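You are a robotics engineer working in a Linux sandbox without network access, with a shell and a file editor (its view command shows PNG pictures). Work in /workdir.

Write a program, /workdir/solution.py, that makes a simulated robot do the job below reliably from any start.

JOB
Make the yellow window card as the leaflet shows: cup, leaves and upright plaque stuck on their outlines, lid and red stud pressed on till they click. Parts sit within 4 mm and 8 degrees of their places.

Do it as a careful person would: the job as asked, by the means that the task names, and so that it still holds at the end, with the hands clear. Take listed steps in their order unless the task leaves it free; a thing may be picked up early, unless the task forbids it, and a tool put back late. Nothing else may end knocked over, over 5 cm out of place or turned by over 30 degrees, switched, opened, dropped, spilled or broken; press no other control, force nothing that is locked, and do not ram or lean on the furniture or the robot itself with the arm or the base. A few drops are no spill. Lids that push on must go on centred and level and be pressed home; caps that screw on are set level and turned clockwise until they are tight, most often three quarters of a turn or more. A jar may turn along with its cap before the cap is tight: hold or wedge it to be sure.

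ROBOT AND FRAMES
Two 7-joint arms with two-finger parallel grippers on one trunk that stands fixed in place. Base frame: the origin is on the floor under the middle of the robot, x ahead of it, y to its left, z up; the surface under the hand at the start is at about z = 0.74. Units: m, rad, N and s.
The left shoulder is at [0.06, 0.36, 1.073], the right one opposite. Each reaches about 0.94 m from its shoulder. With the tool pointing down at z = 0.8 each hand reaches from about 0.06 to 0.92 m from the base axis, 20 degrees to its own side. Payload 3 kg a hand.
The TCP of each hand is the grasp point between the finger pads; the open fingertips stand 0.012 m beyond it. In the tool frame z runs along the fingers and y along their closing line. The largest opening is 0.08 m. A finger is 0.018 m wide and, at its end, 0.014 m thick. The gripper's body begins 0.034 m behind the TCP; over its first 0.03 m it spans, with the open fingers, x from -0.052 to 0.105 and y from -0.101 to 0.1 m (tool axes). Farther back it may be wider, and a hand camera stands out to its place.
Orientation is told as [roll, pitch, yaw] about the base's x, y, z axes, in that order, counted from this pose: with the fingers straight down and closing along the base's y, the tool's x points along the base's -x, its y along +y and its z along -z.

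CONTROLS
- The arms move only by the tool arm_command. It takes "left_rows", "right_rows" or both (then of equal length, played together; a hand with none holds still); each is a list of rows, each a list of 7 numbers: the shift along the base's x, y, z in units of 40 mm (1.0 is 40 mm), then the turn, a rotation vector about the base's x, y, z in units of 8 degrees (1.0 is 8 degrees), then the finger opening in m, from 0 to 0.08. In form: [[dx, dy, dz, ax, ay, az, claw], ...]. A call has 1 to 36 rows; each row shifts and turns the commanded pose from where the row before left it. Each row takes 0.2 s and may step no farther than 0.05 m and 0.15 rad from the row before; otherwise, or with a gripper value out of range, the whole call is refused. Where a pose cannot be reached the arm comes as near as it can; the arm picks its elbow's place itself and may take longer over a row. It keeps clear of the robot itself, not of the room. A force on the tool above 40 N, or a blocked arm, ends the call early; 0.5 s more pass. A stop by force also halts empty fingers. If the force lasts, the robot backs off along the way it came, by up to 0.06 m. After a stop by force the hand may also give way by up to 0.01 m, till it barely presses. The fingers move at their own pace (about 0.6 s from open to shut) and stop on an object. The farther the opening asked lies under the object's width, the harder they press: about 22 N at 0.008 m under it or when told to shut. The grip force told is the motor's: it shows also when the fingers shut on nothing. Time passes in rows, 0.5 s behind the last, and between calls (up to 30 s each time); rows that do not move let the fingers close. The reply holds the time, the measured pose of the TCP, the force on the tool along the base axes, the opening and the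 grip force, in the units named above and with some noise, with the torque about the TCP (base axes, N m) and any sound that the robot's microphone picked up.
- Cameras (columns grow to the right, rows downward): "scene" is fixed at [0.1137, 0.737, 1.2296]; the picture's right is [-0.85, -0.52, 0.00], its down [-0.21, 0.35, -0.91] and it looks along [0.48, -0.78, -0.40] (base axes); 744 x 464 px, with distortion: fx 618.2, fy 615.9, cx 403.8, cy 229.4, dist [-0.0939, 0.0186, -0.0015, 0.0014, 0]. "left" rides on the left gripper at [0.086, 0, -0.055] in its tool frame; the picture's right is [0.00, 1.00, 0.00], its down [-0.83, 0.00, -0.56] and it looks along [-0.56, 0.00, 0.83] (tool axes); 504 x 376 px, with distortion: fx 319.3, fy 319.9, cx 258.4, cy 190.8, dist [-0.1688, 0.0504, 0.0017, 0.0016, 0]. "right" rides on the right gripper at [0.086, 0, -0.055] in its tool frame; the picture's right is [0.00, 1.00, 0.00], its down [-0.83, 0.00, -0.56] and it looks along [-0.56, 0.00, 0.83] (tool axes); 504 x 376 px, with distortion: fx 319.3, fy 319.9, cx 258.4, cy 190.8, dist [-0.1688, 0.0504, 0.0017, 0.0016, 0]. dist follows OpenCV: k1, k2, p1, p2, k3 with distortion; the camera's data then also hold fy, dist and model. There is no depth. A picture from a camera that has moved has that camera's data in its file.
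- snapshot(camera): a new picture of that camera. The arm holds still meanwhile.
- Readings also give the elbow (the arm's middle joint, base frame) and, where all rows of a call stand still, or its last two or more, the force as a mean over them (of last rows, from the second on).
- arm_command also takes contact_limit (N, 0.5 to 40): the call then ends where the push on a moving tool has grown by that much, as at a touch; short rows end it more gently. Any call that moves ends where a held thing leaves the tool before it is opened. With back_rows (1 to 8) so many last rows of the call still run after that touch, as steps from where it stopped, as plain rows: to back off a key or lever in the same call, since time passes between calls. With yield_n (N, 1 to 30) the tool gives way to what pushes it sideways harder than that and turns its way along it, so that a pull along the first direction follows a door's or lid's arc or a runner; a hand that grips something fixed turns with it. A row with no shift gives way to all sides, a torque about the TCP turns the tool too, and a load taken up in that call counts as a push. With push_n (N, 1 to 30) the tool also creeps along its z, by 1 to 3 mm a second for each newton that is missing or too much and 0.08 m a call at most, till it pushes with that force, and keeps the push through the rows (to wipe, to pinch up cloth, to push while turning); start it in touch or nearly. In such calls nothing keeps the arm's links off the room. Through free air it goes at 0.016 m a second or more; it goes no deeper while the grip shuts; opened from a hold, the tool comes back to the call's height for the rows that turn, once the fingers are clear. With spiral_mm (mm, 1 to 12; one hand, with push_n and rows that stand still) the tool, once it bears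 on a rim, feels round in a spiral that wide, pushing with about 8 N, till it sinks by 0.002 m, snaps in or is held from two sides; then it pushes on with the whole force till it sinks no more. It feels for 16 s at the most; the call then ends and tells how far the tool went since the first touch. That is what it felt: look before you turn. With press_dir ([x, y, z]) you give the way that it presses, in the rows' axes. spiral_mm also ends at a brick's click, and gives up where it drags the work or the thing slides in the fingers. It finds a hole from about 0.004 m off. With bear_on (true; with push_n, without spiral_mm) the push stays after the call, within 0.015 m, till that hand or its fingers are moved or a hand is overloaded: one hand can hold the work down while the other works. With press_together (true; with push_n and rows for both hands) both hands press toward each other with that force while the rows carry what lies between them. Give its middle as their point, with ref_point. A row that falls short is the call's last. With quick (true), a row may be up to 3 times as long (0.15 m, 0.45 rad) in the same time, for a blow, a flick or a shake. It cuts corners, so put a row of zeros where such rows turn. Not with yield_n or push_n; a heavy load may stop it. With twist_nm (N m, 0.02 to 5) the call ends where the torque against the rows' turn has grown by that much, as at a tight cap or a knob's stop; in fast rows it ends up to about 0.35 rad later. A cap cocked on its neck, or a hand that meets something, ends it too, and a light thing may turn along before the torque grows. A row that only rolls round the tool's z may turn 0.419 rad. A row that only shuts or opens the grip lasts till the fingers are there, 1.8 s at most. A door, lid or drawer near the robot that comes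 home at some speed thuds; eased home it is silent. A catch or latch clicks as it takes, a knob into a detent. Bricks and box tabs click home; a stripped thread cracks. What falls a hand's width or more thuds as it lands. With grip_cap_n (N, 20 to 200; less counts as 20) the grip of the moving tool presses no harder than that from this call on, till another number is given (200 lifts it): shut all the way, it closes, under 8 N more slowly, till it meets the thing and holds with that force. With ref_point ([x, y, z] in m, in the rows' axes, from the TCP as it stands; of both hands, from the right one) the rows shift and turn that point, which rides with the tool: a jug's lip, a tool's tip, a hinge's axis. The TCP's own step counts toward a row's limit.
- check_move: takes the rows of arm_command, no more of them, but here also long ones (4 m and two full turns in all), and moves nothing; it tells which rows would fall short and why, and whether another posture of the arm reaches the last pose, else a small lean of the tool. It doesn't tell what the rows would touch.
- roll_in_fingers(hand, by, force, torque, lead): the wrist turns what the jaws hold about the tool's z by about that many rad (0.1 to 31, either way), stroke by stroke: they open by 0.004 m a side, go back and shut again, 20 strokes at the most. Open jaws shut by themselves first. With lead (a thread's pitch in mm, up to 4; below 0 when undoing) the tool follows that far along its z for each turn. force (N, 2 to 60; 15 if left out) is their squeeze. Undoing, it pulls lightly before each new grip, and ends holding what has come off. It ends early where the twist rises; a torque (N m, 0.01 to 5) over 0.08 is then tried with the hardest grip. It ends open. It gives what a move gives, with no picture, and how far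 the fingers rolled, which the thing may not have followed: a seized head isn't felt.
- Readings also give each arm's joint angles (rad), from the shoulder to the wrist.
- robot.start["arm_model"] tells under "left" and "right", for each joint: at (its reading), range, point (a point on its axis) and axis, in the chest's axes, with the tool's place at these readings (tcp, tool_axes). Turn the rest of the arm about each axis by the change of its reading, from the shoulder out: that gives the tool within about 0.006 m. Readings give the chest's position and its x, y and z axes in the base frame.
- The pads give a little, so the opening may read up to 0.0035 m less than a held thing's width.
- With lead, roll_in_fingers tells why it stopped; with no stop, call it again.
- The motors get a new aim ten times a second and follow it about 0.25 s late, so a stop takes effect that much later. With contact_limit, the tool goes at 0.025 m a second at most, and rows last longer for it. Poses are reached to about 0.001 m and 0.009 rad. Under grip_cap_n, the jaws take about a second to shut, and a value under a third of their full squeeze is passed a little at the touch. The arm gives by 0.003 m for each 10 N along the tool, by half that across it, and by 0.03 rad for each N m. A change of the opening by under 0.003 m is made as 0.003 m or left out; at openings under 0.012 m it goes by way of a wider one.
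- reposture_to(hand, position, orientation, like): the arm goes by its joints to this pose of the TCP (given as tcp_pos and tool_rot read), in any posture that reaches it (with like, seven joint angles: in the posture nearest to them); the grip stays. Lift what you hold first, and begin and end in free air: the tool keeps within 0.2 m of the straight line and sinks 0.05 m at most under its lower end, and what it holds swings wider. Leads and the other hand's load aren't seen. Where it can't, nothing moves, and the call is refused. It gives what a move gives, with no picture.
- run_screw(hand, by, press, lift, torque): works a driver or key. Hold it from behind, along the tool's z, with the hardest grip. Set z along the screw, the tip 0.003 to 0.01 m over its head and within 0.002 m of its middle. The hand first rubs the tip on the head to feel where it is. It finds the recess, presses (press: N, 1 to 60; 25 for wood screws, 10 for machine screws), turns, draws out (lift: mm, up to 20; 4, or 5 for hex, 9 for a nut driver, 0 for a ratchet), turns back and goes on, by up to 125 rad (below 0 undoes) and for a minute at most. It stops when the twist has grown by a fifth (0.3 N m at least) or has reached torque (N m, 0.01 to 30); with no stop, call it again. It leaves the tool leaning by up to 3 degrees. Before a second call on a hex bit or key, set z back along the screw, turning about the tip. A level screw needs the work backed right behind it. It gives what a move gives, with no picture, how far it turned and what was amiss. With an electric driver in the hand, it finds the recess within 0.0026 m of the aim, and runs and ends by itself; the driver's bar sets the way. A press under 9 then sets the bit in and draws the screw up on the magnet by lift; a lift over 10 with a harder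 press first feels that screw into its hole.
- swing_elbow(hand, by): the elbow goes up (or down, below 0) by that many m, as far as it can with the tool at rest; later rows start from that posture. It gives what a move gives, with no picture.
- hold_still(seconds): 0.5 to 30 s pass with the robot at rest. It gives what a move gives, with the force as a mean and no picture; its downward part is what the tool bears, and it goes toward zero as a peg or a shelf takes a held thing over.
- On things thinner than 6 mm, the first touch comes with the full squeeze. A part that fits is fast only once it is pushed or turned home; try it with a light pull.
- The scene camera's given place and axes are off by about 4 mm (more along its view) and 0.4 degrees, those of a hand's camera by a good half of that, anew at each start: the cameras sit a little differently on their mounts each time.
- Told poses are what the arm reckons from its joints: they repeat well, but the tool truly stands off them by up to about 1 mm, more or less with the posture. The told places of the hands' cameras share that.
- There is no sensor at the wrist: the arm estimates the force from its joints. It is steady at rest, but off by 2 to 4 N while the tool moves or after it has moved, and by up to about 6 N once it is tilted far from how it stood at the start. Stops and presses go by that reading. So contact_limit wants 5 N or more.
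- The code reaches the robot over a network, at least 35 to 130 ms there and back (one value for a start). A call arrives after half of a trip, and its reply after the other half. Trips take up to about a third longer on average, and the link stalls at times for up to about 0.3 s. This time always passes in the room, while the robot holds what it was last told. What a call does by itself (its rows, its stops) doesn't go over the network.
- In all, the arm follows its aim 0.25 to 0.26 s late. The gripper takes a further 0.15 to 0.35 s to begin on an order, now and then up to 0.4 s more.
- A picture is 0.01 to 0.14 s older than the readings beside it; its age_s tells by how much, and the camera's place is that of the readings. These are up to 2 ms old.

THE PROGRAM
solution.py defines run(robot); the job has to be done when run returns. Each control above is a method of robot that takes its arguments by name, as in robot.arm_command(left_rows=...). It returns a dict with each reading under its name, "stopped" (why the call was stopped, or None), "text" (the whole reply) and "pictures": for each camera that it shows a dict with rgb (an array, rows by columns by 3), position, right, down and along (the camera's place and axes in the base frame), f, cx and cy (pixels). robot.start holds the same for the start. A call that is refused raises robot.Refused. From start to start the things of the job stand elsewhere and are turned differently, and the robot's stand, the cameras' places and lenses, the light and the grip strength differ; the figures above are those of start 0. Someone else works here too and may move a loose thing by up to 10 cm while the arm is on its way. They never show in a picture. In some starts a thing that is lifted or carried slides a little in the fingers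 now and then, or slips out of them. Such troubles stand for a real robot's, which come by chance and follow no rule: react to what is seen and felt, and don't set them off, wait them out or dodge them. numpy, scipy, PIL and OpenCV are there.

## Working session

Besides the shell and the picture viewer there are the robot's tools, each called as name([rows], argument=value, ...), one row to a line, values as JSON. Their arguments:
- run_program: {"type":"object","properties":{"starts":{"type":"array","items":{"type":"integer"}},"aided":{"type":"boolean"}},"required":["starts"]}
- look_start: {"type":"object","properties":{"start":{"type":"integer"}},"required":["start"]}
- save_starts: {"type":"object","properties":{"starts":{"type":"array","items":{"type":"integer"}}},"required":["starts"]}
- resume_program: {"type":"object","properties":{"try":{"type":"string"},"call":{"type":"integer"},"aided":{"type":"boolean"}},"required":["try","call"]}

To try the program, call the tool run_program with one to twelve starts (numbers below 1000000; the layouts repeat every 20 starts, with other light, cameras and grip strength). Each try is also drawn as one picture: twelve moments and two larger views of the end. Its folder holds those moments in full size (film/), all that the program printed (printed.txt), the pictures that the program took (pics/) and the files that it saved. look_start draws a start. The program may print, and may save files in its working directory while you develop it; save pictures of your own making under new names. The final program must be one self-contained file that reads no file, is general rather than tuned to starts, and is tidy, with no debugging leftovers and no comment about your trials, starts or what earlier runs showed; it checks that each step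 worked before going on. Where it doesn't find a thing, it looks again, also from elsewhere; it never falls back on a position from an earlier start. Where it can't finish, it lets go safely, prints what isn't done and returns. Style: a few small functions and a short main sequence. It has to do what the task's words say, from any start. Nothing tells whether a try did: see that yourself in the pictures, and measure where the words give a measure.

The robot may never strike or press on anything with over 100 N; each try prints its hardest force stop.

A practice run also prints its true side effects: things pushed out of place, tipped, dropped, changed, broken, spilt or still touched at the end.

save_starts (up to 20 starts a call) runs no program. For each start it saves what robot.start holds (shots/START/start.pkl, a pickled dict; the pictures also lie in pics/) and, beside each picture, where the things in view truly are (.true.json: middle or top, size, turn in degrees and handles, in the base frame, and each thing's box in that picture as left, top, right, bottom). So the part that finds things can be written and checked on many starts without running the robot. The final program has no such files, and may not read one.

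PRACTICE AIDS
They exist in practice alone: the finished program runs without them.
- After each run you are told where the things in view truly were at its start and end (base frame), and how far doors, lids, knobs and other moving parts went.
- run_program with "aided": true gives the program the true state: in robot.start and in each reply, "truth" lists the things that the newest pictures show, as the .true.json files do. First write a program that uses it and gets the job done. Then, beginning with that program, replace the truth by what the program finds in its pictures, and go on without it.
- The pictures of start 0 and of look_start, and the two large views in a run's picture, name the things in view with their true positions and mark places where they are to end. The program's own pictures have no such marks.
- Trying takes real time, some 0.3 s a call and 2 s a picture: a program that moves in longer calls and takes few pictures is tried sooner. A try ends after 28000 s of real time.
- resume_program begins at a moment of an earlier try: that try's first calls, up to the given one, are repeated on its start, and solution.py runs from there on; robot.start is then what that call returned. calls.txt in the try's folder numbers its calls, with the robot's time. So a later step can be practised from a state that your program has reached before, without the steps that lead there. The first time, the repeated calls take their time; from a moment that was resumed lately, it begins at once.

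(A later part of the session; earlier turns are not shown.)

```bash
cd /workdir; cat dev/p2.py
```

```text
# ---------------------------------------------------------------- one hand

class Hand:
    """An arm with its gripper and camera, and the thing that it holds."""

    def __init__(self, robot, side):
        self.robot, self.side = robot, side
        self.sign = 1 if side == 'left' else -1
        self.shoulder = np.array([0.06, 0.36 * self.sign, 1.073])
        self.home = pose(0.38, 0.35 * self.sign, 1.0)
        self.opening, self.bumps = 0.08, []
        self.kind = self.grip = self.held = None
        self.busy = self.clicked = False
        self.read(robot.start)
        self.mount = mounting_error(robot.start['pictures'][side], self.pose)

    def read(self, reply):
        roll, pitch, yaw = np.degrees(reply[self.side + '_tool_rot'])
        self.pose = pose(*reply[self.side + '_tcp_pos'], yaw, -pitch, roll)
        self.width, self.stopped = reply[self.side + '_width'], bool(reply.get('stopped'))
        self.clicked |= 'snap' in str(reply.get('heard'))

    def look(self):
        return View(self.robot.snapshot(camera=self.side)['pictures'][self.side], self.mount)

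    def attitude(self, of):
        """Yaw, lean and roll, with the yaw counted within the wrist's range."""
        yaw, lean, roll = angles(of)
        return np.array([wrap(yaw, -65 * self.sign), lean, roll])

    def strain(self, goal):
        """How far the pose lies beyond comfortable reach or on the other hand's side, in mm and degrees."""
        arm = goal[:3, 3] + 0.207 * goal[:3, 2] - self.shoulder
        wrist = 1000 * np.hypot(arm @ goal[:3, 2], np.linalg.norm(arm @ goal[:3, :2]) - 0.088)
        twist = self.attitude(goal)[0] - np.degrees(np.arctan2(arm[1], arm[0])) + 45 * self.sign
        across = -1000 * self.sign * goal[1, 3]
        return np.maximum([wrist - 708, (wrist - 690) / 10, abs(twist) - 150, across - 170, across / 200], 0).sum()

    def send(self, rows, **options):
        """Plays the rows; tells whether they were stopped."""
        for first in range(0, len(rows), 36):
            part = [[*map(float, row), self.opening] for row in rows[first:first + 36]]
            self.read(self.robot.arm_command(**{self.side + '_rows': part}, **options))
            if self.stopped:
                return True
        return False

    def move(self, *path, step=0.035, **options):
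        """Goes through the poses, step metres a row; tells whether it was stopped."""
        rows, start = [], self.pose
        for goal in path:
            shift, a, b = goal[:3, 3] - start[:3, 3], self.attitude(start), self.attitude(goal)
            count = int(max(np.linalg.norm(shift) / step, np.linalg.norm(b - a) / 7.5)) + 1
            turns = [pose(0, 0, 0, *between)[:3, :3] for between in np.linspace(a, b, count + 1)]
            rows += [[*shift / count / 0.04, *Rotation.from_matrix(new @ old.T).as_rotvec(degrees=True) / 8]
                     for old, new in zip(turns, turns[1:])]
            start = goal
        return self.send(rows + [np.zeros(6)], **options)

    def raise_elbow(self):
        self.read(self.robot.swing_elbow(hand=self.side, by=0.3))

    def touch(self, goal, force=6):
        """Eases toward the pose till it meets something; tells whether it did."""
        return self.move(goal, step=0.0016, contact_limit=force)

    def press(self, force, **options):
        self.send(np.zeros((8, 6)), push_n=force, press_dir=[0, 0, -1], **options)

    def set_fingers(self, opening):
        self.opening = opening
        self.send(np.zeros((2, 6)), grip_cap_n=20 if self.kind == 'cup' else 200)

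    def close_on(self, kind, grip):
        self.kind, self.grip, self.held = kind, grip, np.linalg.inv(grip.pose)
        self.set_fingers(0)

    def holds(self):
        if self.kind and abs(self.width - self.grip.width) > 0.004:
            self.kind = None
        return self.kind is not None

    def lift(self, height):
        self.move(raised(self.pose, height), step=0.015)

    def take(self, kind, thing, grip, peel=False):
        """Comes down on the thing, grips, peels it off if glued and lifts; tells whether it holds it."""
        goal = thing @ grip.pose
        self.move(raised(goal, 0.02), step=0.01)
        if self.move(goal, step=0.005, contact_limit=8):
            if self.pose[2, 3] > goal[2, 3] + 0.0035:
                self.bumps += list(carry(goal, fingertips(grip)))
                self.lift(0.03)
                return False
            self.lift(0.001)
        self.close_on(kind, grip)
        if self.holds():
            tilted = [raised(self.pose, 0.008) @ pose(roll=12)] if peel else []
            self.move(*tilted, raised(self.pose, 0.035), step=0.015)
        if not self.holds():
            self.release()
        return self.holds()

    def set_down(self, goal):
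        """Comes down on the pose till the held thing or the fingers touch; tells whether they did."""
        self.move(raised(goal, 0.009), step=0.005)
        return self.touch(raised(goal, -0.009))

    def release(self):
        """Takes the load off and opens by stages, so that the pads do not drag the thing."""
        self.lift(0.001)
        self.kind = None
        for opening in np.minimum(self.width + np.array([0.0035, 0.012]), 0.08):
            self.set_fingers(float(opening))
        self.lift(0.04)


# ---------------------------------------------------------------- where things go and how they are gripped

RING, POST = pose(0, 0.030, 0.0013), pose(0.038, -0.020, 0.003)
LEAVES = pose(-0.016, -0.027, 0.0026, yaw=-35), pose(0.013, -0.033, 0.0026, yaw=35)
PLAQUE = pose(0, -0.060, 0.0026, yaw=90)
CUP_FLOOR, LID_SEAT = 0.003, 0.009
LID = raised(RING, LID_SEAT)
TOPS = {'cup': 0.0165, 'lid': 0.010, 'leaf': 0.005, 'plaque': 0.005}

# The width between the pads, the opening on the way down, the fingertips' height over the foot,
# and the hand's pose in the frame of the thing.
Grip = namedtuple('Grip', 'width opening tips pose spare', defaults=(pose(), False))
GRIPS = {'cup': Grip(0.0475, 0.066, 0.003), 'lid': Grip(0.0545, 0.072, 0.002),
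         'bead': Grip(0.015, 0.032, 0.004), 'stud': Grip(0.016, 0.032, 0.002),
         'leaf': Grip(0.012, 0.028, 0.0), 'plaque': Grip(0.055, 0.07, 0.0005)}
# A spare grip serves only to move a thing that is hemmed in to a free spot.
SPARE = {'leaf': [Grip(0.012, 0.02, 0.0, pose(x), True) for x in (0, -0.007, 0.007)]
         + [Grip(0.025, 0.036, 0.0, pose(0, y, yaw=90), True) for y in (0, -0.005, 0.005)],
         'plaque': [Grip(0.015, 0.026, 0.0005, pose(0, y, yaw=90), True) for y in (0, -0.02, 0.02)]}
# A leaf or plaque that is not face up has its y along it; one hand takes its ends, the other its sides.
BY_ENDS = {'leaf': Grip(0.025, 0.04, 0.001, spare=True), 'plaque': Grip(0.055, 0.07, 0.001, spare=True)}
BY_SIDES = Grip(0.0135, 0.028, 0.001, pose(yaw=90))
AROUND = tuple(range(-180, 180, 10))
LEANS = 0, 8, 15, 24, -8, -15, -22, -30
# The underside of the gripper's body: the bar along the fingers' way and the one that bears the camera.
BODY = (oblong(20, 100, 34)[:, 0, :3],
        edges([(52, 18, 36), (-101, 12, 43), (-101, -12, 43), (52, -18, 36), (52, 18, 36)])[:, 0, :3])


def gripping(grip, yaw, lean):
    """The grip turned and leaned so that the thing lies near the fingertips' low corner."""
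    back = np.clip(0.00025 * lean, -0.005, 0.005)
    rise = (0.009 - abs(back)) * abs(np.sin(np.radians(lean)))
    return grip._replace(pose=grip.pose @ pose(0, 0, grip.tips + rise, yaw, lean) @ pose(back, 0, 0.012))


def alike(kind):
    """The turns that leave a thing as it is."""
    return {'leaf': (0, 180), 'plaque': (0,)}.get(kind, AROUND)


def fingertips(grip):
    return np.array([(0, side * (grip.opening / 2 + 0.007), -0.012) for side in (-1, 1)])


def hand_points(grip):
    """The outermost points of the open hand."""
    tips = [(x, y, -0.012) for x in (-0.009, 0, 0.009)
            for y in np.linspace(grip.width / 2 + 0.003, grip.opening / 2 + 0.014, 6)]
    finger = np.array(tips + [(0, grip.opening / 2 + 0.03, 0.015)])
    return np.vstack([finger, finger * [1, -1, 1], *BODY])


# ---------------------------------------------------------------- the bench

class Bench:
    """Both hands and what they have seen."""

    def __init__(self, robot):
        self.left, self.right = self.hands = Hand(robot, 'left'), Hand(robot, 'right')
        self.things = {kind: [] for kind in GRIPS}
        self.board = self.card = self.rails = None
        self.card_kind, self.cup = 'card', RING

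    # -- knowing where things are

    def survey(self, round_=0):
        """Pictures the whole board with the free hands, from other places in each round."""
        views = []
        for hand in (hand for hand in self.hands if not hand.busy):
            side = (0.21, 0.12, 0.3)[round_] * hand.sign
            hand.opening = hand.opening if hand.kind else 0.08
            for x, lean in ((0.70, -10), (0.55, -28)):
                self.travel(hand, pose(x + 0.03 * round_, side, 1.04 - 0.03 * round_, lean=lean))
                views.append(hand.look())
        if self.board is None:
            self.board = find_board(views)
        self.note(views, GRIPS)
        self.card = next(iter(find(views, self.card_kind, self.board)), self.card)
        if self.rails is None:
            self.rails = [(kind, raised(t, -TOPS[kind])) for kind in SPARE for t in self.things[kind]
                          if t[2, 3] > BOARD + 0.004]
        return views

    def note(self, views, kinds):
        """Replaces what was known of these kinds by what the pictures show."""
        for kind in kinds:
            seen = find(views, kind, self.board, self.things[kind])
            unseen = [t for t in self.things[kind]
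                      if nearest(seen, t, 0.015) is None and not any(view.shows(t) for view in views)]
            self.things[kind] = seen + unseen

    def forget(self, place, kinds):
        for kind in kinds:
            self.things[kind] = [t for t in self.things[kind] if gap(t, place) > 0.005]

    def loose(self, kind, place):
        """The things of this kind that are not in the cup or on another outline than the place."""
        taken, reach = ([RING], 0.028) if kind == 'bead' else ([p for p in LEAVES if p is not place], 0.007)
        return [thing for thing in self.things[kind]
                if kind not in ('bead', 'leaf') or nearest(taken, within(self.card, thing), reach) is None]

    def locate(self, kind, place=None):
        """A loose thing of this kind; looks for it and for the card where they are not known."""
        for round_ in range(TRIES + 1):
            if self.card is not None and self.loose(kind, place):
                return self.loose(kind, place)[0]
            if round_ < TRIES:
                views = self.survey(round_ % 3)
                if kind in BY_ENDS:
                    self.turn_up(kind, views)
        raise Unfinished(f'no {kind} is in sight' if self.card is not None else 'the card is not in sight')

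    def track_card(self, view):
        """Brings the card's pose up to date; tells whether it lies about where it did."""
        card, share = measure(view, self.card_kind, self.card, self.board)
        if share > 0.15 and gap(card, self.card) < 0.01:
            self.card = card
            return True
        return False

    def find_card(self, hand):
        """Finds the card from above its last place, or else anywhere on the board."""
        for round_ in range(4):
            x, y = self.card[:2, 3]
            self.travel(hand, pose(min(x, 0.72), y, BOARD + 0.2, lean=-8))
            for card in find([hand.look()], self.card_kind, self.board)[:1]:
                self.card = card
                return
            if round_ < 3:
                self.survey(round_)
        raise Unfinished('the card is not in sight')

    # -- keeping clear

    def standing(self):
        """Kinds and poses of all that stands on the board; a rail counts as what first lay on it."""
        return self.rails + [(kind, thing) for kind, things in self.things.items() for thing in things]

    def free_spot(self, near, beside=(-0.12, 0.12)):
        """The bare spot of the board that is closest to a place, within a range of y from it."""
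        ys = np.arange(*np.clip(near[1, 3] + beside, -0.3, 0.3), 0.02)
        others = [thing for _, thing in self.standing()]
        others += [self.card @ pose(u, v) for u in np.arange(-0.15, 0.06, 0.05) for v in (-0.075, 0, 0.075)
                   if u > -0.06 or self.card_kind == 'card']
        spots = [pose(x, y, BOARD) for x in np.arange(self.board[0, 0] + 0.03, 0.72, 0.02) for y in ys]
        return min(spots, key=lambda spot: gap(spot, near) + 5 * max(0.07 - gap(spot, nearest(others, spot)), 0))

    def relief(self, but):
        """A function that gives the height of what stands under points, leaving out one place."""
        grid = plane((0.2, 1.1), (-0.7, 0.7), 0, 0.002)
        x, far = grid[..., 0], self.board[0, 1]
        height = np.where(over(self.board, grid), BOARD, TABLE)
        u, v, _ = np.moveaxis(carry(np.linalg.inv(self.card), grid), -1, 0)
        if self.card_kind == 'card':
            height = np.where((abs(u + 0.1) < 0.05) & (abs(v) < 0.075), BOARD - 0.22 * (u + 0.05), height)
        height = np.float32(np.maximum(height, TABLE + 1.7 * (x - max(far + 0.015, but[0, 3] + 0.02))))
        shapes = [carry(thing, LOOKS[kind].outline[:, 0, :3]) for kind, thing in self.standing()
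                  if gap(thing, but) > 0.007]
        shapes += [carry(raised(hand.pose, 0.2), bar) for hand in self.hands if hand.busy for bar in BODY]
        for shape in sorted(shapes, key=lambda shape: shape[0, 2]):
            cells = np.rint((shape - grid[0, 0])[:, 1::-1] / 0.002).astype(np.int32)
            cv2.fillConvexPoly(height, cv2.convexHull(cells), shape[0, 2])
        layers = np.dstack([cv2.dilate(height, cv2.getStructuringElement(cv2.MORPH_ELLIPSE, (n, n))) for n in (3, 5, 9)])
        return lambda points: layers[tuple(np.clip(np.rint((points[:, :2] - grid[0, 0, :2]) / 0.002).astype(int),
                                                   0, np.array(height.shape) - 1).T)]

    def cost(self, hand, grip, goal, relief):
        """How awkward a hand pose is: out of reach, in the way of things, blocked before, or turned far."""
        points = carry(goal, hand_points(grip))
        crowding = np.maximum(relief(points) - points[:, 2:], 0).max(0) @ [4000, 1500, 500]
        for bump in hand.bumps:
            crowding += 3000 * max(0.015 - np.linalg.norm(carry(goal, fingertips(grip)) - bump, axis=1).min(), 0)
        yaw, lean, roll = hand.attitude(goal)
        return 5 * hand.strain(goal) + crowding + 0.02 * abs(yaw) + 0.25 * (abs(lean) + abs(roll)) + 25 * grip.spare

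    def plan_grasp(self, hand, kind, thing, place, leans, rigid=False):
        """The cost of the grip that serves best both at the thing and at its place, and that grip."""
        here, there = self.relief(thing), self.relief(place)
        options = []
        for way, lean in product([GRIPS[kind], *SPARE.get(kind, ())], leans):
            grips = [gripping(way, yaw, lean) for yaw in ((0, 180) if kind in SPARE else AROUND)]
            taking = np.array([self.cost(hand, way, thing @ grip.pose, here) for grip in grips])
            if not way.spare:
                placing = np.array([self.cost(hand, way, place @ grip.pose, there) for grip in grips])
            turning = [0.01 * np.abs(hand.attitude(thing @ g.pose) - hand.attitude(hand.pose)).sum() for g in grips]
            free = len(alike(kind)) > 1 and not rigid
            options += zip(taking + turning + (placing.min() if free else placing), grips)
        return min(options, key=lambda option: option[0])

    def handiest(self, thing, grips):
        """The hand and the grip that are least awkward at the thing."""
        relief = self.relief(thing)
        return min(product(self.hands, grips), key=lambda way: self.cost(*way, thing @ way[1].pose, relief))

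    def other(self, hand):
        return self.right if hand is self.left else self.left

    def turning_place(self, hand, at):
        """The pose drawn in to where the hand turns freely: within reach, clear of the leaflet and a busy hand."""
        other, arm = self.other(hand), at[:2, 3] - hand.shoulder[:2]
        reach = 0.77 - 0.207 * np.linalg.norm(at[:2, 2])
        limits = (np.inf if self.board is None else self.board[0, 1] - 0.07,
                  other.pose[1, 3] - 0.17 if other.busy else np.inf)
        return pose(*np.minimum(hand.shoulder[:2] + arm * min(reach / np.linalg.norm(arm), 1), limits) - at[:2, 3]) @ at

    def travel(self, hand, goal):
        """Moves high over the board; the other hand makes way unless it is busy."""
        other = self.other(hand)
        if goal is hand.home:
            hand.raise_elbow()
        elif gap(other.pose, other.home) > 0.01 and not other.busy:
            self.travel(other, other.home)
        path = [raised(p, max(BOARD + CARRY + 0.015 - p[2, 3], 0)) for p in (hand.pose, goal)]
        if np.abs(hand.attitude(goal) - hand.attitude(hand.pose)).max() > 20:
            path[1:1] = [self.turning_place(hand, p) for p in path]
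        for _ in range(3):
            if not hand.move(*path, goal) and np.linalg.norm((hand.pose - goal)[:3, 3]) < 0.004:
                return
            if hand.stopped:
                hand.lift(0.02)
            path = []
        raise Unfinished(f'the {hand.side} hand cannot get where it has to go')

    # -- taking and setting down

    def pick(self, kind, place, leans=LEANS):
        """Takes up a loose thing of this kind, for a place on the card; gives the hand that holds it."""
        for attempt in range(1, 2 * TRIES):
            thing = self.locate(kind, place)
            goal = self.card @ place
            plans = {h: self.plan_grasp(h, kind, thing, goal, leans) for h in self.hands if not h.busy}
            hand = min(plans, key=lambda h: plans[h][0])
            if plans[hand][0] > 1000 / attempt:
                break
            hand.opening = plans[hand][1].opening
            self.travel(hand, raised(thing @ plans[hand][1].pose, HOVER))
            view = hand.look()
            self.note([view], GRIPS)
            thing = nearest(self.loose(kind, place), thing, 0.02)
            if thing is None:
                continue
            if self.grasp(hand, kind, thing, self.plan_grasp(hand, kind, thing, goal, leans)[1], view):
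                self.left.bumps, self.right.bumps = [], []
                if not hand.grip.spare:
                    return hand
                self.set_aside(hand, self.free_spot(thing))
        raise Unfinished(f'the {kind} cannot be picked up')

    def grasp(self, hand, kind, thing, grip, high_view):
        """Takes a last look from close by, grips and lifts; tells whether the hand holds the thing."""
        hand.opening = grip.opening
        self.travel(hand, raised(thing @ grip.pose, CLOSE))
        view = hand.look()
        self.note([view], [kind])
        close = nearest(self.things[kind], thing, 0.006)
        if close is None or close is thing:
            self.forget(thing, [kind])
            close = pinpoint([high_view, view], kind, thing)
        if close is None:
            return False
        if kind == 'leaf':
            close = max(close, close @ pose(yaw=180), key=lambda t: t[:3, 0] @ thing[:3, 0])
        glued = kind in TOPS and (abs(within(self.card, close)[:2, 3]) < (0.05, 0.075)).all()
        if not hand.take(kind, close, grip, peel=glued):
            return False
        if glued and not self.track_card(hand.look()):
            hand.set_down(close @ grip.pose)
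            hand.release()
            self.find_card(hand)
            return False
        if not LOOKS[kind].period:
            hand.held = hand.held @ pose(yaw=angles(grip.pose)[0])
        self.forget(close, GRIPS)
        return True

    def set_aside(self, hand, spot):
        kind, goal = hand.kind, spot @ self.plan_placing(hand, spot, AROUND) @ np.linalg.inv(hand.held)
        self.travel(hand, raised(goal, CLOSE))
        hand.set_down(goal)
        hand.release()
        hand.lift(0.035)
        self.note([hand.look()], [kind])

    def turn_up(self, kind, views):
        """Finds a leaf or plaque that shows its bare wood, makes sure from right above and turns it."""
        seen = partial(bare_wood, length=BY_ENDS[kind].width + 0.002, board=self.board, cup=self.card @ RING)
        above = [Grip(0, 0.08, 0, pose(yaw=yaw) @ pose(0.05, 0, 0.07, lean=-25)) for yaw in AROUND]
        for rough, _ in chain(*map(seen, views)):
            hand, grip = self.handiest(rough, above)
            hand.opening = grip.opening
            self.travel(hand, rough @ grip.pose)
            for thing, width in seen(hand.look()):
                if gap(thing, rough) < 0.03:
                    return self.turn(kind, thing, on_edge=width < 0.009)

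    def turn(self, kind, thing, on_edge):
        """Lays a thing down that stands on its edge; else turns it over from hand to hand."""
        ways = [way._replace(pose=way.pose @ pose(x)) for way in (BY_ENDS[kind], BY_SIDES)[:2 - on_edge]
                for x in (0, -0.004, 0.004) if way.spare or not x]
        hand, grip = self.handiest(thing, [gripping(*way) for way in product(ways, (0, 180), (0, -15))])
        hand.opening = grip.opening
        self.travel(hand, raised(thing @ grip.pose, CLOSE))
        if not hand.take(kind, thing, grip):
            return
        if on_edge:
            hand.held = pose(0, 0, -0.018, lean=40)
        else:
            hand = self.hand_over(hand, BY_SIDES if grip.spare else BY_ENDS[kind])
            thing = pose(0.55, 0.03 * hand.sign)
        if hand.holds():
            self.set_aside(hand, self.free_spot(thing))

    def hand_over(self, giver, way):
        """The hands meet tip to tip, level and crosswise; gives the one that has the thing then."""
        taker, meeting = self.other(giver), pose(max(self.board[0, 0] + 0.1, 0.58), 0.13, 0.92)
        apart = {hand: meeting @ pose(y=0.15 * hand.sign) for hand in self.hands}
        self.travel(giver, raised(apart[giver], -0.1))
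        giver.move(apart[giver], meeting @ pose(lean=45 * giver.sign, roll=-90 * giver.sign))
        if giver.holds():
            thing = giver.pose @ giver.held @ pose(z=TOPS[giver.kind], roll=180)
            grip = min((gripping(way, yaw, 0) for yaw in (0, 180)), key=lambda g: abs(angles(thing @ g.pose)[0]))
            taker.opening = grip.opening
            taker.move(apart[taker], thing @ grip.pose @ pose(z=0.05))
            taker.move(thing @ grip.pose, step=0.005, contact_limit=10)
            taker.close_on(giver.kind, grip)
        empty, keeper = (giver, taker) if taker.holds() else (taker, giver)
        empty.kind = None
        empty.set_fingers(0.08)
        for hand in empty, keeper:
            hand.move(hand.pose @ pose(z=0.05), apart[hand])
            hand.raise_elbow()
        return keeper

    def check_hold(self, hand, view):
        """Measures how the thing sits in the fingers; tells whether it is still there."""
        if not hand.holds():
            return False
        look, held = LOOKS[hand.kind], hand.pose @ hand.held
        spread = (2, 1, 1.5, 4 if look.period else 0.1, 4, 1)
        fits = [fit([view], look, raised(held, -slid), spread, 0.004) for slid in (0, 0.003, 0.006)]
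        thing, share = max(fits, key=lambda f: f[1] + 0.25 * (f is fits[0]))
        if share > 0.3:
            hand.held = within(hand.pose, thing)
        return True

    def plan_placing(self, hand, place, turns=None):
        """The turn of the place that is handiest for the held thing."""
        relief, grip = self.relief(place), np.linalg.inv(hand.held)
        return min((pose(yaw=yaw) for yaw in turns or alike(hand.kind)),
                   key=lambda turn: self.cost(hand, hand.grip, place @ turn @ grip, relief))

    def bring(self, hand, place, turns=None, aim=None):
        """Lines the held thing up over a place on the card; gives the hand's pose for setting it there.

        aim, given the picture from high above, may shift the place. Gives None if the thing is lost.
        """
        for _ in range(TRIES):
            turn = self.plan_placing(hand, self.card @ place, turns)
            for height in (HOVER if aim else CARRY, 0.015):
                self.travel(hand, raised(self.card @ place @ turn @ np.linalg.inv(hand.held), height))
                view = hand.look()
                if not self.check_hold(hand, view):
                    return None
                if not self.track_card(view):
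                    self.find_card(hand)
                    break
                if aim and height == HOVER:
                    place = aim(view)
            else:
                return self.card @ place @ turn @ np.linalg.inv(hand.held)
        raise Unfinished('the card cannot be made out from close by')

    def inspect(self, hand, kind, place):
        """Looks down on the card from over the hand; gives the things near the place, in its frame."""
        hand.lift(BOARD + 0.1 - hand.pose[2, 3])
        view = hand.look()
        if not self.track_card(view):
            self.find_card(hand)
            view = hand.look()
        self.note([view], [kind])
        place = self.card @ place
        if kind == 'bead':
            return beads_on(view, place)
        near = [place] + [thing for thing in self.things[kind] if gap(thing, place) < 0.02]
        fits = [settle(view, kind, thing, place[2, 3]) for thing in near]
        return [within(place, thing) for thing in distinct(fits, LOOKS[kind])]

    def press_on(self, hand, kind, place, force=10):
        """Presses on a thing's top with the fingertips: shut, or as wide as the cup's rim."""
        yaw, lean, roll = angles(hand.pose)
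        top = raised(self.card @ place, TOPS[kind])
        top = pose(*top[:3, 3], yaw, lean, roll) @ pose(np.clip(0.001 * lean, -0.009, 0.009), 0, 0.012)
        hand.opening = 0.036 if kind == 'cup' else 0.0
        self.travel(hand, raised(top, 0.015))
        felt = hand.set_down(top)
        if felt:
            hand.press(force)
        hand.lift(0.04)
        return felt
```

```bash
cd /workdir; cat dev/p1.py
```

```text
"""Makes the yellow window card: cup, beads, lid, fold, stud, leaves and plaque.

Poses are 4 x 4 matrices in metres. A thing's origin is the middle of its foot and it is
gripped along its y. A hand's origin is its TCP, with x away from its camera and z up the
fingers. The card's origin lies under the middle of its back panel, with x away from the
hinge and y toward the window.
"""
from collections import namedtuple
from contextlib import suppress
from functools import partial
from itertools import chain, product

import cv2
import numpy as np
from scipy.spatial.transform import Rotation

TABLE, BOARD = 0.740, 0.750
HOVER, CARRY, CLOSE = 0.075, 0.04, 0.03
TRIES = 6


class Unfinished(Exception):
    """A step cannot be done."""


# ---------------------------------------------------------------- poses

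def pose(x=0.0, y=0.0, z=0.0, yaw=0.0, lean=0.0, roll=0.0):
    """Angles in degrees; a positive lean points the fingers away from the camera."""
    out = np.eye(4)
    out[:3, :3] = Rotation.from_euler('xyz', [roll, -lean, yaw], degrees=True).as_matrix()
    out[:3, 3] = x, y, z
    return out


def angles(of):
    roll, pitch, yaw = Rotation.from_matrix(of[:3, :3]).as_euler('xyz', degrees=True)
    return np.array([yaw, -pitch, roll])


def wrap(angle, middle=0.0, period=360.0):
    return (angle - middle + period / 2) % period - period / 2 + middle


def carry(by, points):
    return points @ by[:3, :3].T + by[:3, 3]


def within(frame, thing):
    return np.linalg.inv(frame) @ thing


def raised(thing, height):
    return pose(z=height) @ thing


def gap(a, b):
    return np.linalg.norm(a[:2, 3] - b[:2, 3])


def nearest(things, to, limit=np.inf):
    return min((t for t in things if gap(t, to) < limit), key=lambda t: gap(t, to), default=None)


# ---------------------------------------------------------------- what the parts look like

def edges(corners, wall=0.0, step=3.0):
    """Short edges along (x, y, z) corners in mm, the inside to their left, over a wall."""
    corners = np.array(corners, float)
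    points = [np.linspace(a, b, int(np.linalg.norm(b - a) / step) + 1, endpoint=False)
              for a, b in zip(corners, corners[1:])]
    points = np.vstack(points + [corners[-1]])
    points = np.c_[points, np.full(len(points), wall)] / 1000
    return np.stack([points[:-1], points[1:]], 1)


def circle(radius, z, wall=0.0, count=40):
    turn = np.linspace(0, 2 * np.pi, count + 1)
    return edges(np.c_[radius * np.cos(turn), radius * np.sin(turn), z + 0 * turn], wall, np.inf)


def oblong(x, y, z, wall=0.0):
    return edges([(x, y, z), (-x, y, z), (-x, -y, z), (x, -y, z), (x, y, z)], wall)


def leaf_outline():
    side = [(13.7 * t, 6.5 * (1 - t * t), 5.4) for t in np.linspace(1, -1, 17)]
    return edges(side + [(-x, -y, z) for x, y, z in side[1:]])


def open_card_outline():
    back = edges([(-50, -75, 1.3), (50, -75, 1.3), (50, 75, 1.3), (-50, 75, 1.3)], 1.3, 4)
    cover = np.vstack([edges([(0, 75, 0), (-100, 75, 0), (-100, -75, 0), (0, -75, 0)], 1.3, 12),
                       circle(33, 0, count=24)[:, ::-1] + [-0.05, 0.03, 0, 0]])
    cover[..., :3] = carry(pose(-0.05, 0, 0.0013, lean=-12), cover[..., :3])
    return np.vstack([back, cover])


def shut_card_outline():
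    flower = np.vstack([circle(33, 2.6), circle(42, 2.6)[:, ::-1]])
    return np.vstack([oblong(50, 75, 2.6, 2.6), flower + [0, 0.03, 0, 0]])


def pads_outline():
    pad = edges([(9, 40.2, -0.3), (9, 40.3, 6.2), (9, 48.5, 6.4), (-9, 48.2, 6.8),
                 (-9, 49.5, 6.6), (-9, 49.3, -8.6), (-9, 38.5, -8.4)], step=2)
    return np.vstack([pad, pad[:, ::-1] * [1, -1, 1, 1]])


# Hue, its spread, and the least and most saturation.
COLOURS = {'pink': (-30, 22, 0.25, 1), 'gold': (37, 13, 0.42, 1), 'red': (-3, 13, 0.42, 1),
           'green': (135, 45, 0.15, 1), 'yellow': (66, 20, 0.25, 0.75), 'wood': (35, 14, 0.21, 0.45),
           'white': (0, 180, 0, 0.22), 'any': (0, 180, 0, 1)}

# Across the outline the tone falls by the contrast at least; period is the turn that looks alike.
Look = namedtuple('Look', 'outline colour tone contrast share radius height period')
LOOKS = {
    'card': Look(open_card_outline(), 'yellow', 'yellow', 0.06, 0.4, 0.09, 0.008, 360),
    'shut card': Look(shut_card_outline(), 'yellow', 'yellow', 0.06, 0.4, 0.09, 0.003, 360),
    'cup': Look(np.vstack([circle(23.7, 16.5, 16.5), circle(20.9, 16.5)[:, ::-1]]),
                'white', 'white', 0.025, 0.6, 0.024, 0.016, 0),
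    'lid': Look(circle(25, 9.8), 'pink', 'green', 0.025, 0.65, 0.028, 0.010, 0),
    'bead': Look(circle(7.75, 8.2, 6.2), 'gold', 'warm', 0.05, 0.35, 0.008, 0.008, 0),
    'stud': Look(circle(8.1, 8.3, 7.8), 'red', 'warm', 0.05, 0.35, 0.009, 0.008, 0),
    'leaf': Look(leaf_outline(), 'green', 'green', 0.07, 0.5, 0.014, 0.013, 180),
    'plaque': Look(oblong(8, 27.9, 5), 'white', 'white', 0.03, 0.6, 0.029, 0.013, 180),
}
PADS = Look(pads_outline(), 'any', 'dark', 0.06, 0.5, 0, 0, 0)


# ---------------------------------------------------------------- seeing

class View:
    """A hand camera's picture, its place corrected by the camera's mounting error."""

    def __init__(self, picture, mount=np.eye(4)):
        told = pose(*picture['position'])
        told[:3, :3] = np.array([picture['right'], picture['down'], picture['along']]).T
        self.picture, self.pose = picture, told @ mount
        self.eye = self.pose[:3, 3]
        rgb = cv2.GaussianBlur(picture['rgb'].astype(np.float32), (0, 0), 0.6) + 2
        r, g, b = cv2.split(rgb / cv2.GaussianBlur(rgb.sum(2), (0, 0), 12)[..., None])
        self.tone = {'warm': r - b, 'green': g - r, 'yellow': 2 * g - r - b, 'wood': np.minimum(r - g, g - b),
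                     'white': np.minimum(np.minimum(r, g), b), 'dark': -rgb.max(2) / 255}
        hue, sat, _ = cv2.split(cv2.cvtColor(rgb / 255, cv2.COLOR_RGB2HSV))
        self.colour = {name: np.float32((abs(wrap(hue - mid)) <= spread) & (low <= sat) & (sat <= high))
                       for name, (mid, spread, low, high) in COLOURS.items()}
        rows, columns = np.indices(hue.shape)
        self.colour['white'][(rows > 0.72 * len(hue)) & (abs(columns - picture['cx']) > 0.33 * picture['f'])] = 0

    def pixels(self, points):
        lens = self.picture
        seen = (points - self.eye) @ self.pose[:3, :3]
        x, y = np.moveaxis(np.clip(seen[..., :2] / np.maximum(seen[..., 2:], 1e-3), -2, 2), -1, 0)
        k1, k2, p1, p2, k3 = lens['dist']
        rr = x * x + y * y
        gain = 1 + rr * (k1 + rr * (k2 + rr * k3))
        x, y = x * gain + 2 * p1 * x * y + p2 * (rr + 2 * x * x), y * gain + 2 * p2 * x * y + p1 * (rr + 2 * y * y)
        return np.stack([lens['cx'] + lens['f'] * x, lens['cy'] + lens['fy'] * y], -1)

    def shows(self, thing):
        """Whether the thing's place lies well inside the picture, clear of the fingers."""
        column, row = self.pixels(thing[:3, 3]) / self.picture['rgb'].shape[1::-1]
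        return 0.1 < column < 0.9 and 0.12 < row < 0.64


def sample(image, pixels):
    return cv2.remap(image, np.float32(pixels), None, cv2.INTER_LINEAR, borderValue=np.nan)


def plane(x, y, z, cell):
    """A level grid of points over the ranges x and y."""
    xs, ys = np.mgrid[x[0]:x[1]:cell, y[0]:y[1]:cell]
    return np.dstack([xs, ys, z + 0 * xs])


def edges_near(view, look, thing, reach):
    """The outline's points, the picture's edges within reach (pixels) of them and their normals."""
    ends, wall = look.outline[..., :3].copy(), look.outline[:, 0, 3]
    eye = within(thing, view.pose)[:3, 3]
    ends[..., 2] -= (wall * (np.cross(eye - ends[:, 0], ends[:, 1] - ends[:, 0])[:, 2] > 0))[:, None]
    drawn = view.pixels(carry(thing, ends))
    normal = (drawn[:, 1] - drawn[:, 0])[:, ::-1] * [-1, 1]
    normal /= np.linalg.norm(normal, axis=1, keepdims=True) + 1e-9
    steps = np.arange(-reach, reach + 0.01, 0.125)
    across = drawn.mean(1)[:, None] + steps[:, None] * normal[:, None]
    side = 1.25 * normal[:, None]
    tone = view.tone[look.tone]
    fall = np.nan_to_num(sample(tone, across - side) - sample(tone, across + side)) / look.contrast
    fall *= sample(cv2.dilate(view.colour[look.colour], np.ones((7, 7))), across) > 0.5
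    best = (np.minimum(fall, 3) + 0.1 * fall - 0.5 * abs(steps) / reach).argmax(1)
    fall *= abs(steps - steps[best, None]) < 2
    peak = np.maximum(fall - 0.8 * fall.max(1, keepdims=True), 0) + 1e-9
    found = drawn.mean(1) + (peak @ steps / peak.sum(1))[:, None] * normal
    return ends.mean(1), found, normal, fall.max(1) > 1


def fit(views, look, guess, spread, reach=0.005):
    """Lays the outline on the pictures' edges. Gives the pose and the least share of edges that agree.

    spread is how far the guess may be off: mm along its x, y, z, then yaw, lean, roll in degrees.
    """
    def moved(by):
        return guess @ pose(*by[:3] / 1000, *by[3:])

    def miss(by):
        drawn = [view.pixels(carry(moved(by), part)) for view, part in zip(views, points)]
        return ((drawn - found) * normal).sum(2).ravel()

    change, prior = np.zeros(6), np.array(spread, float) ** -2
    reach *= views[-1].picture['f'] / np.linalg.norm(guess[:3, 3] - views[-1].eye)
    for span in np.maximum([reach, reach * 0.7, reach * 0.4, reach * 0.2, 0], 3):
        points, found, normal, strong = map(np.array, zip(*(edges_near(v, look, moved(change), span) for v in views)))
        slope = np.array([miss(change + small) - miss(change) for small in 0.01 * np.eye(6)]) * 100
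        for slack in span / np.array([1, 2, 3, 5]):
            error = miss(change)
            weighted = slope * strong.ravel() / (1 + (error / slack) ** 2) ** 2 / (2 * slack) ** 2
            change -= np.linalg.solve(weighted @ slope.T + np.diag(prior), weighted @ error + prior * change)
    return moved(change), (strong & (abs(miss(change)) < 1.3).reshape(strong.shape)).mean(1).min()


def guesses(view, look, board):
    """Rough poses, on or beside the board, where the picture falls off in tone along the outline."""
    cell = 0.007 if look.period == 360 else 0.002
    grid = plane(board[0] + [-0.1, 0.1], board[1] + [-0.12, 0.12], BOARD + look.height, cell)
    pixels = view.pixels(grid)
    tone = sample(view.tone[look.tone], pixels)
    own, pink, wood = (np.nan_to_num(sample(view.colour[c], pixels)) for c in (look.colour, 'pink', 'wood'))
    ground = cv2.GaussianBlur(pink + wood, (0, 0), (0.007 + look.radius) / cell) > 0.55
    ground |= over(board, grid, 0.01)
    core = 2 * round(0.35 * look.radius / cell) + 1
    cells = np.flatnonzero(ground & ((cv2.blur(own, (core, core)) > 0.45) | (look.colour == 'pink')))
    ends = look.outline[..., :3]
    outward = np.cross(ends[:, 1] - ends[:, 0], [0, 0, 1])
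    outward *= cell / np.linalg.norm(outward, axis=1, keepdims=True)
    yaws = np.arange(0, max(look.period, 1), 5 if look.period == 360 else 10)
    scores = np.zeros((len(yaws), len(cells)))
    for score, yaw in zip(scores, yaws):
        inner, outer = (np.rint(carry(pose(yaw=yaw), ends.mean(1) + way * outward) / cell).astype(int)
                        @ [grid.shape[1], 1, 0] for way in (-1, 1))
        fall = tone.take(cells[:, None] + inner, mode='clip') - tone.take(cells[:, None] + outer, mode='clip')
        score += np.fmin(np.fmax(fall / look.contrast / 1.5, 0), 1).mean(1)
    places, best = grid.reshape(-1, 3)[cells, :2], scores.max(0, initial=0)
    for _ in range(6):
        if best.max(initial=0) < 0.45:
            break
        at = best.argmax()
        yield pose(*places[at], BOARD + 0.008 * (look.period == 180), yaws[scores[:, at].argmax()])
        best[np.linalg.norm(places - places[at], axis=1) < 1.4 * look.radius] = 0


def at_level(view, thing, level):
    """The pose slid along the line of sight to a height."""
    ray = thing[:3, 3] - view.eye
    return pose(*ray * (level - thing[2, 3]) / ray[2]) @ thing


def settle(view, kind, thing, level):
    """The thing measured anew, knowing the level at which it rests, and how well it is seen."""
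    look = LOOKS[kind]
    return fit([view], look, at_level(view, thing, level), (5, 5, 0.5, 10 if look.period else 0.1, 0.5, 0.5))


def pinpoint(views, kind, thing):
    """The thing's pose, height and tilt included, if pictures from two heights agree on it."""
    look, tilt = LOOKS[kind], 0.1 if kind in ('bead', 'stud') else 6
    fits = [fit(views, look, at_level(views[0], thing, thing[2, 3] + rise), (5, 5, 8, look.period / 18 + 0.1, tilt, tilt))
            for rise in (0, -0.01, 0.01)]
    return next(iter(distinct(fits, look)), None)


def over(board, points, margin=0.0):
    return (abs(points[..., :2] - board.mean(1)) < np.ptp(board, axis=1) / 2 + margin).all(-1)


def measure(view, kind, guess, board):
    """The pose of a resting thing near the guess, and how well it is seen."""
    look = LOOKS[kind]
    if look.period == 360:
        return fit([view], look, guess, (10, 10, 1, 5, 0.5, 0.5), 0.012)
    if kind in ('cup', 'lid'):
        tilts = [pose(), pose(lean=15), pose(lean=-15), pose(roll=15), pose(roll=-15)]
        fits = [fit([view], look, guess @ tilt, (8, 8, 6, 0.1, 8, 8)) for tilt in tilts]
        return max(fits, key=lambda f: f[1] + 3 * f[0][2, 2])
    thing, share = fit([view], look, guess, (8, 8, 6, 10 if look.period else 0.1, 0.1, 0.1))
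    if kind == 'plaque':
        thing = max(thing, thing @ pose(yaw=180), key=lambda t: lettering(view, t))
        share *= lettering(view, thing) > 0.4
    if look.period:
        return thing, share
    on_board, on_table = (settle(view, kind, thing, level) for level in (BOARD, TABLE))
    likely = 0.15 * over(board, on_board[0][:3, 3]) - 0.15 * (not over(board, on_table[0][:3, 3], 0.004))
    return on_board if on_board[1] + likely >= on_table[1] else on_table


def distinct(fits, look):
    """The well seen things among the fits, each one once, the best seen first."""
    things = []
    for thing, share in sorted(fits, key=lambda f: -f[1]):
        resting = TABLE - 0.01 < thing[2, 3] < BOARD + 0.025
        if share > look.share and resting and nearest(things, thing, max(look.radius, 0.012)) is None:
            things.append(thing)
    return things


def find(views, kind, board, known=()):
    """The things of this kind that the pictures show, at known places or others."""
    look, turns = LOOKS[kind], (0, 180) if kind == 'shut card' else (0,)
    return distinct([measure(view, kind, guess @ pose(yaw=yaw), board) for view, yaw in product(views, turns)
                     for guess in (*guesses(view, look, board), *filter(view.shows, known))], look)


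def beads_on(view, floor):
    """Where gold discs show in the cup, in the frame of its floor."""
    grid = plane((-0.024, 0.0241), (-0.024, 0.0241), 0.006, 0.001)
    gold = np.float32(sample(view.tone['warm'], view.pixels(carry(floor, grid))) > 0.08)
    gold *= np.linalg.norm(grid[..., :2], axis=2) < 0.023
    disc, beads = np.float32(cv2.getStructuringElement(cv2.MORPH_ELLIPSE, (17, 17))), []
    while (cover := cv2.filter2D(gold, -1, disc / disc.sum(), borderType=cv2.BORDER_CONSTANT)).max() > 0.5:
        middle = grid.reshape(-1, 3)[cover.argmax()]
        beads.append(pose(*middle[:2]))
        gold *= np.linalg.norm(grid - middle, axis=2) > 0.009
    return beads


def bare_wood(view, length, board, cup):
    """Poses (y along them) and widths of the wooden shapes of that length; red blurs into yellow alike."""
    grid = plane(*board + [0.003, -0.003], BOARD + 0.007, 0.001)
    pixels = view.pixels(grid)
    pink, red, yellow = (cv2.dilate(sample(view.colour[c], pixels), np.ones((7, 7))) > 0.5
                         for c in ('pink', 'red', 'yellow'))
    wood = (sample(view.tone['wood'], pixels) > 0.025) & ~((pink | red) & yellow)
    wood &= np.linalg.norm(grid[..., :2] - cup[:2, 3], axis=2) > 0.036
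    count, labels = cv2.connectedComponents(cv2.morphologyEx(np.uint8(wood), cv2.MORPH_OPEN, np.ones((3, 3))))
    for points in (grid[labels == label] for label in range(1, count)):
        x, y, _ = np.linalg.eigh(np.cov(points.T))[1][:, 1]
        turn = pose(yaw=np.degrees(np.arctan2(y, x)))
        width, long, _ = np.ptp(carry(turn.T, points), axis=0)
        if abs(long - length + 0.002) < 0.007 and width < 0.025 and len(points) > 2500 * length:
            yield pose(*points.mean(0)[:2], BOARD) @ turn, width


def find_board(views):
    """The x and y ranges of the pink board."""
    grid = plane((0.25, 1.05), (-0.65, 0.65), BOARD, 0.002)
    pink = np.any([sample(view.colour['pink'], view.pixels(grid)) > 0.5 for view in views], 0)
    pink = cv2.morphologyEx(np.uint8(pink), cv2.MORPH_OPEN, np.ones((15, 15)))
    if pink.sum() < 10000:
        raise Unfinished('the board is not in sight')
    return np.percentile(grid[pink > 0, :2], [0.3, 99.7], axis=0).T


def lettering(view, plaque):
    """How well the plaque reads FOR YOU with the top of the letters toward its x."""
    letters = cv2.putText(np.zeros((60, 300), np.uint8), 'FOR YOU', (5, 50), cv2.FONT_HERSHEY_SIMPLEX, 1.8, 255, 7)
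    x, y, width, height = cv2.boundingRect(letters)
    letters = np.pad(cv2.resize(np.float32(letters[y:y + height, x:x + width]), (170, 26)), 8)
    grid = plane((-0.0051, 0.0053), (-0.0231, 0.0233), 0.005, 0.00025)[::-1, ::-1]
    ink = -np.nan_to_num(sample(view.tone['white'], view.pixels(carry(plaque, grid))))
    return cv2.matchTemplate(ink, cv2.GaussianBlur(letters, (0, 0), 2), cv2.TM_CCOEFF_NORMED).max()


def mounting_error(picture, hand):
    """The camera's true pose in its told one, from where the open hand's pads show."""
    view = View(picture)
    fits = [fit([view], PADS, hand @ pose(*shift), (3, 3, 3, 0.25, 0.25, 0.25))
            for shift in product((0, -0.005, 0.005), repeat=3)]
    pads, share = max(fits, key=lambda f: f[1])
    return within(view.pose, hand @ within(pads, view.pose)) if share > PADS.share else np.eye(4)
```

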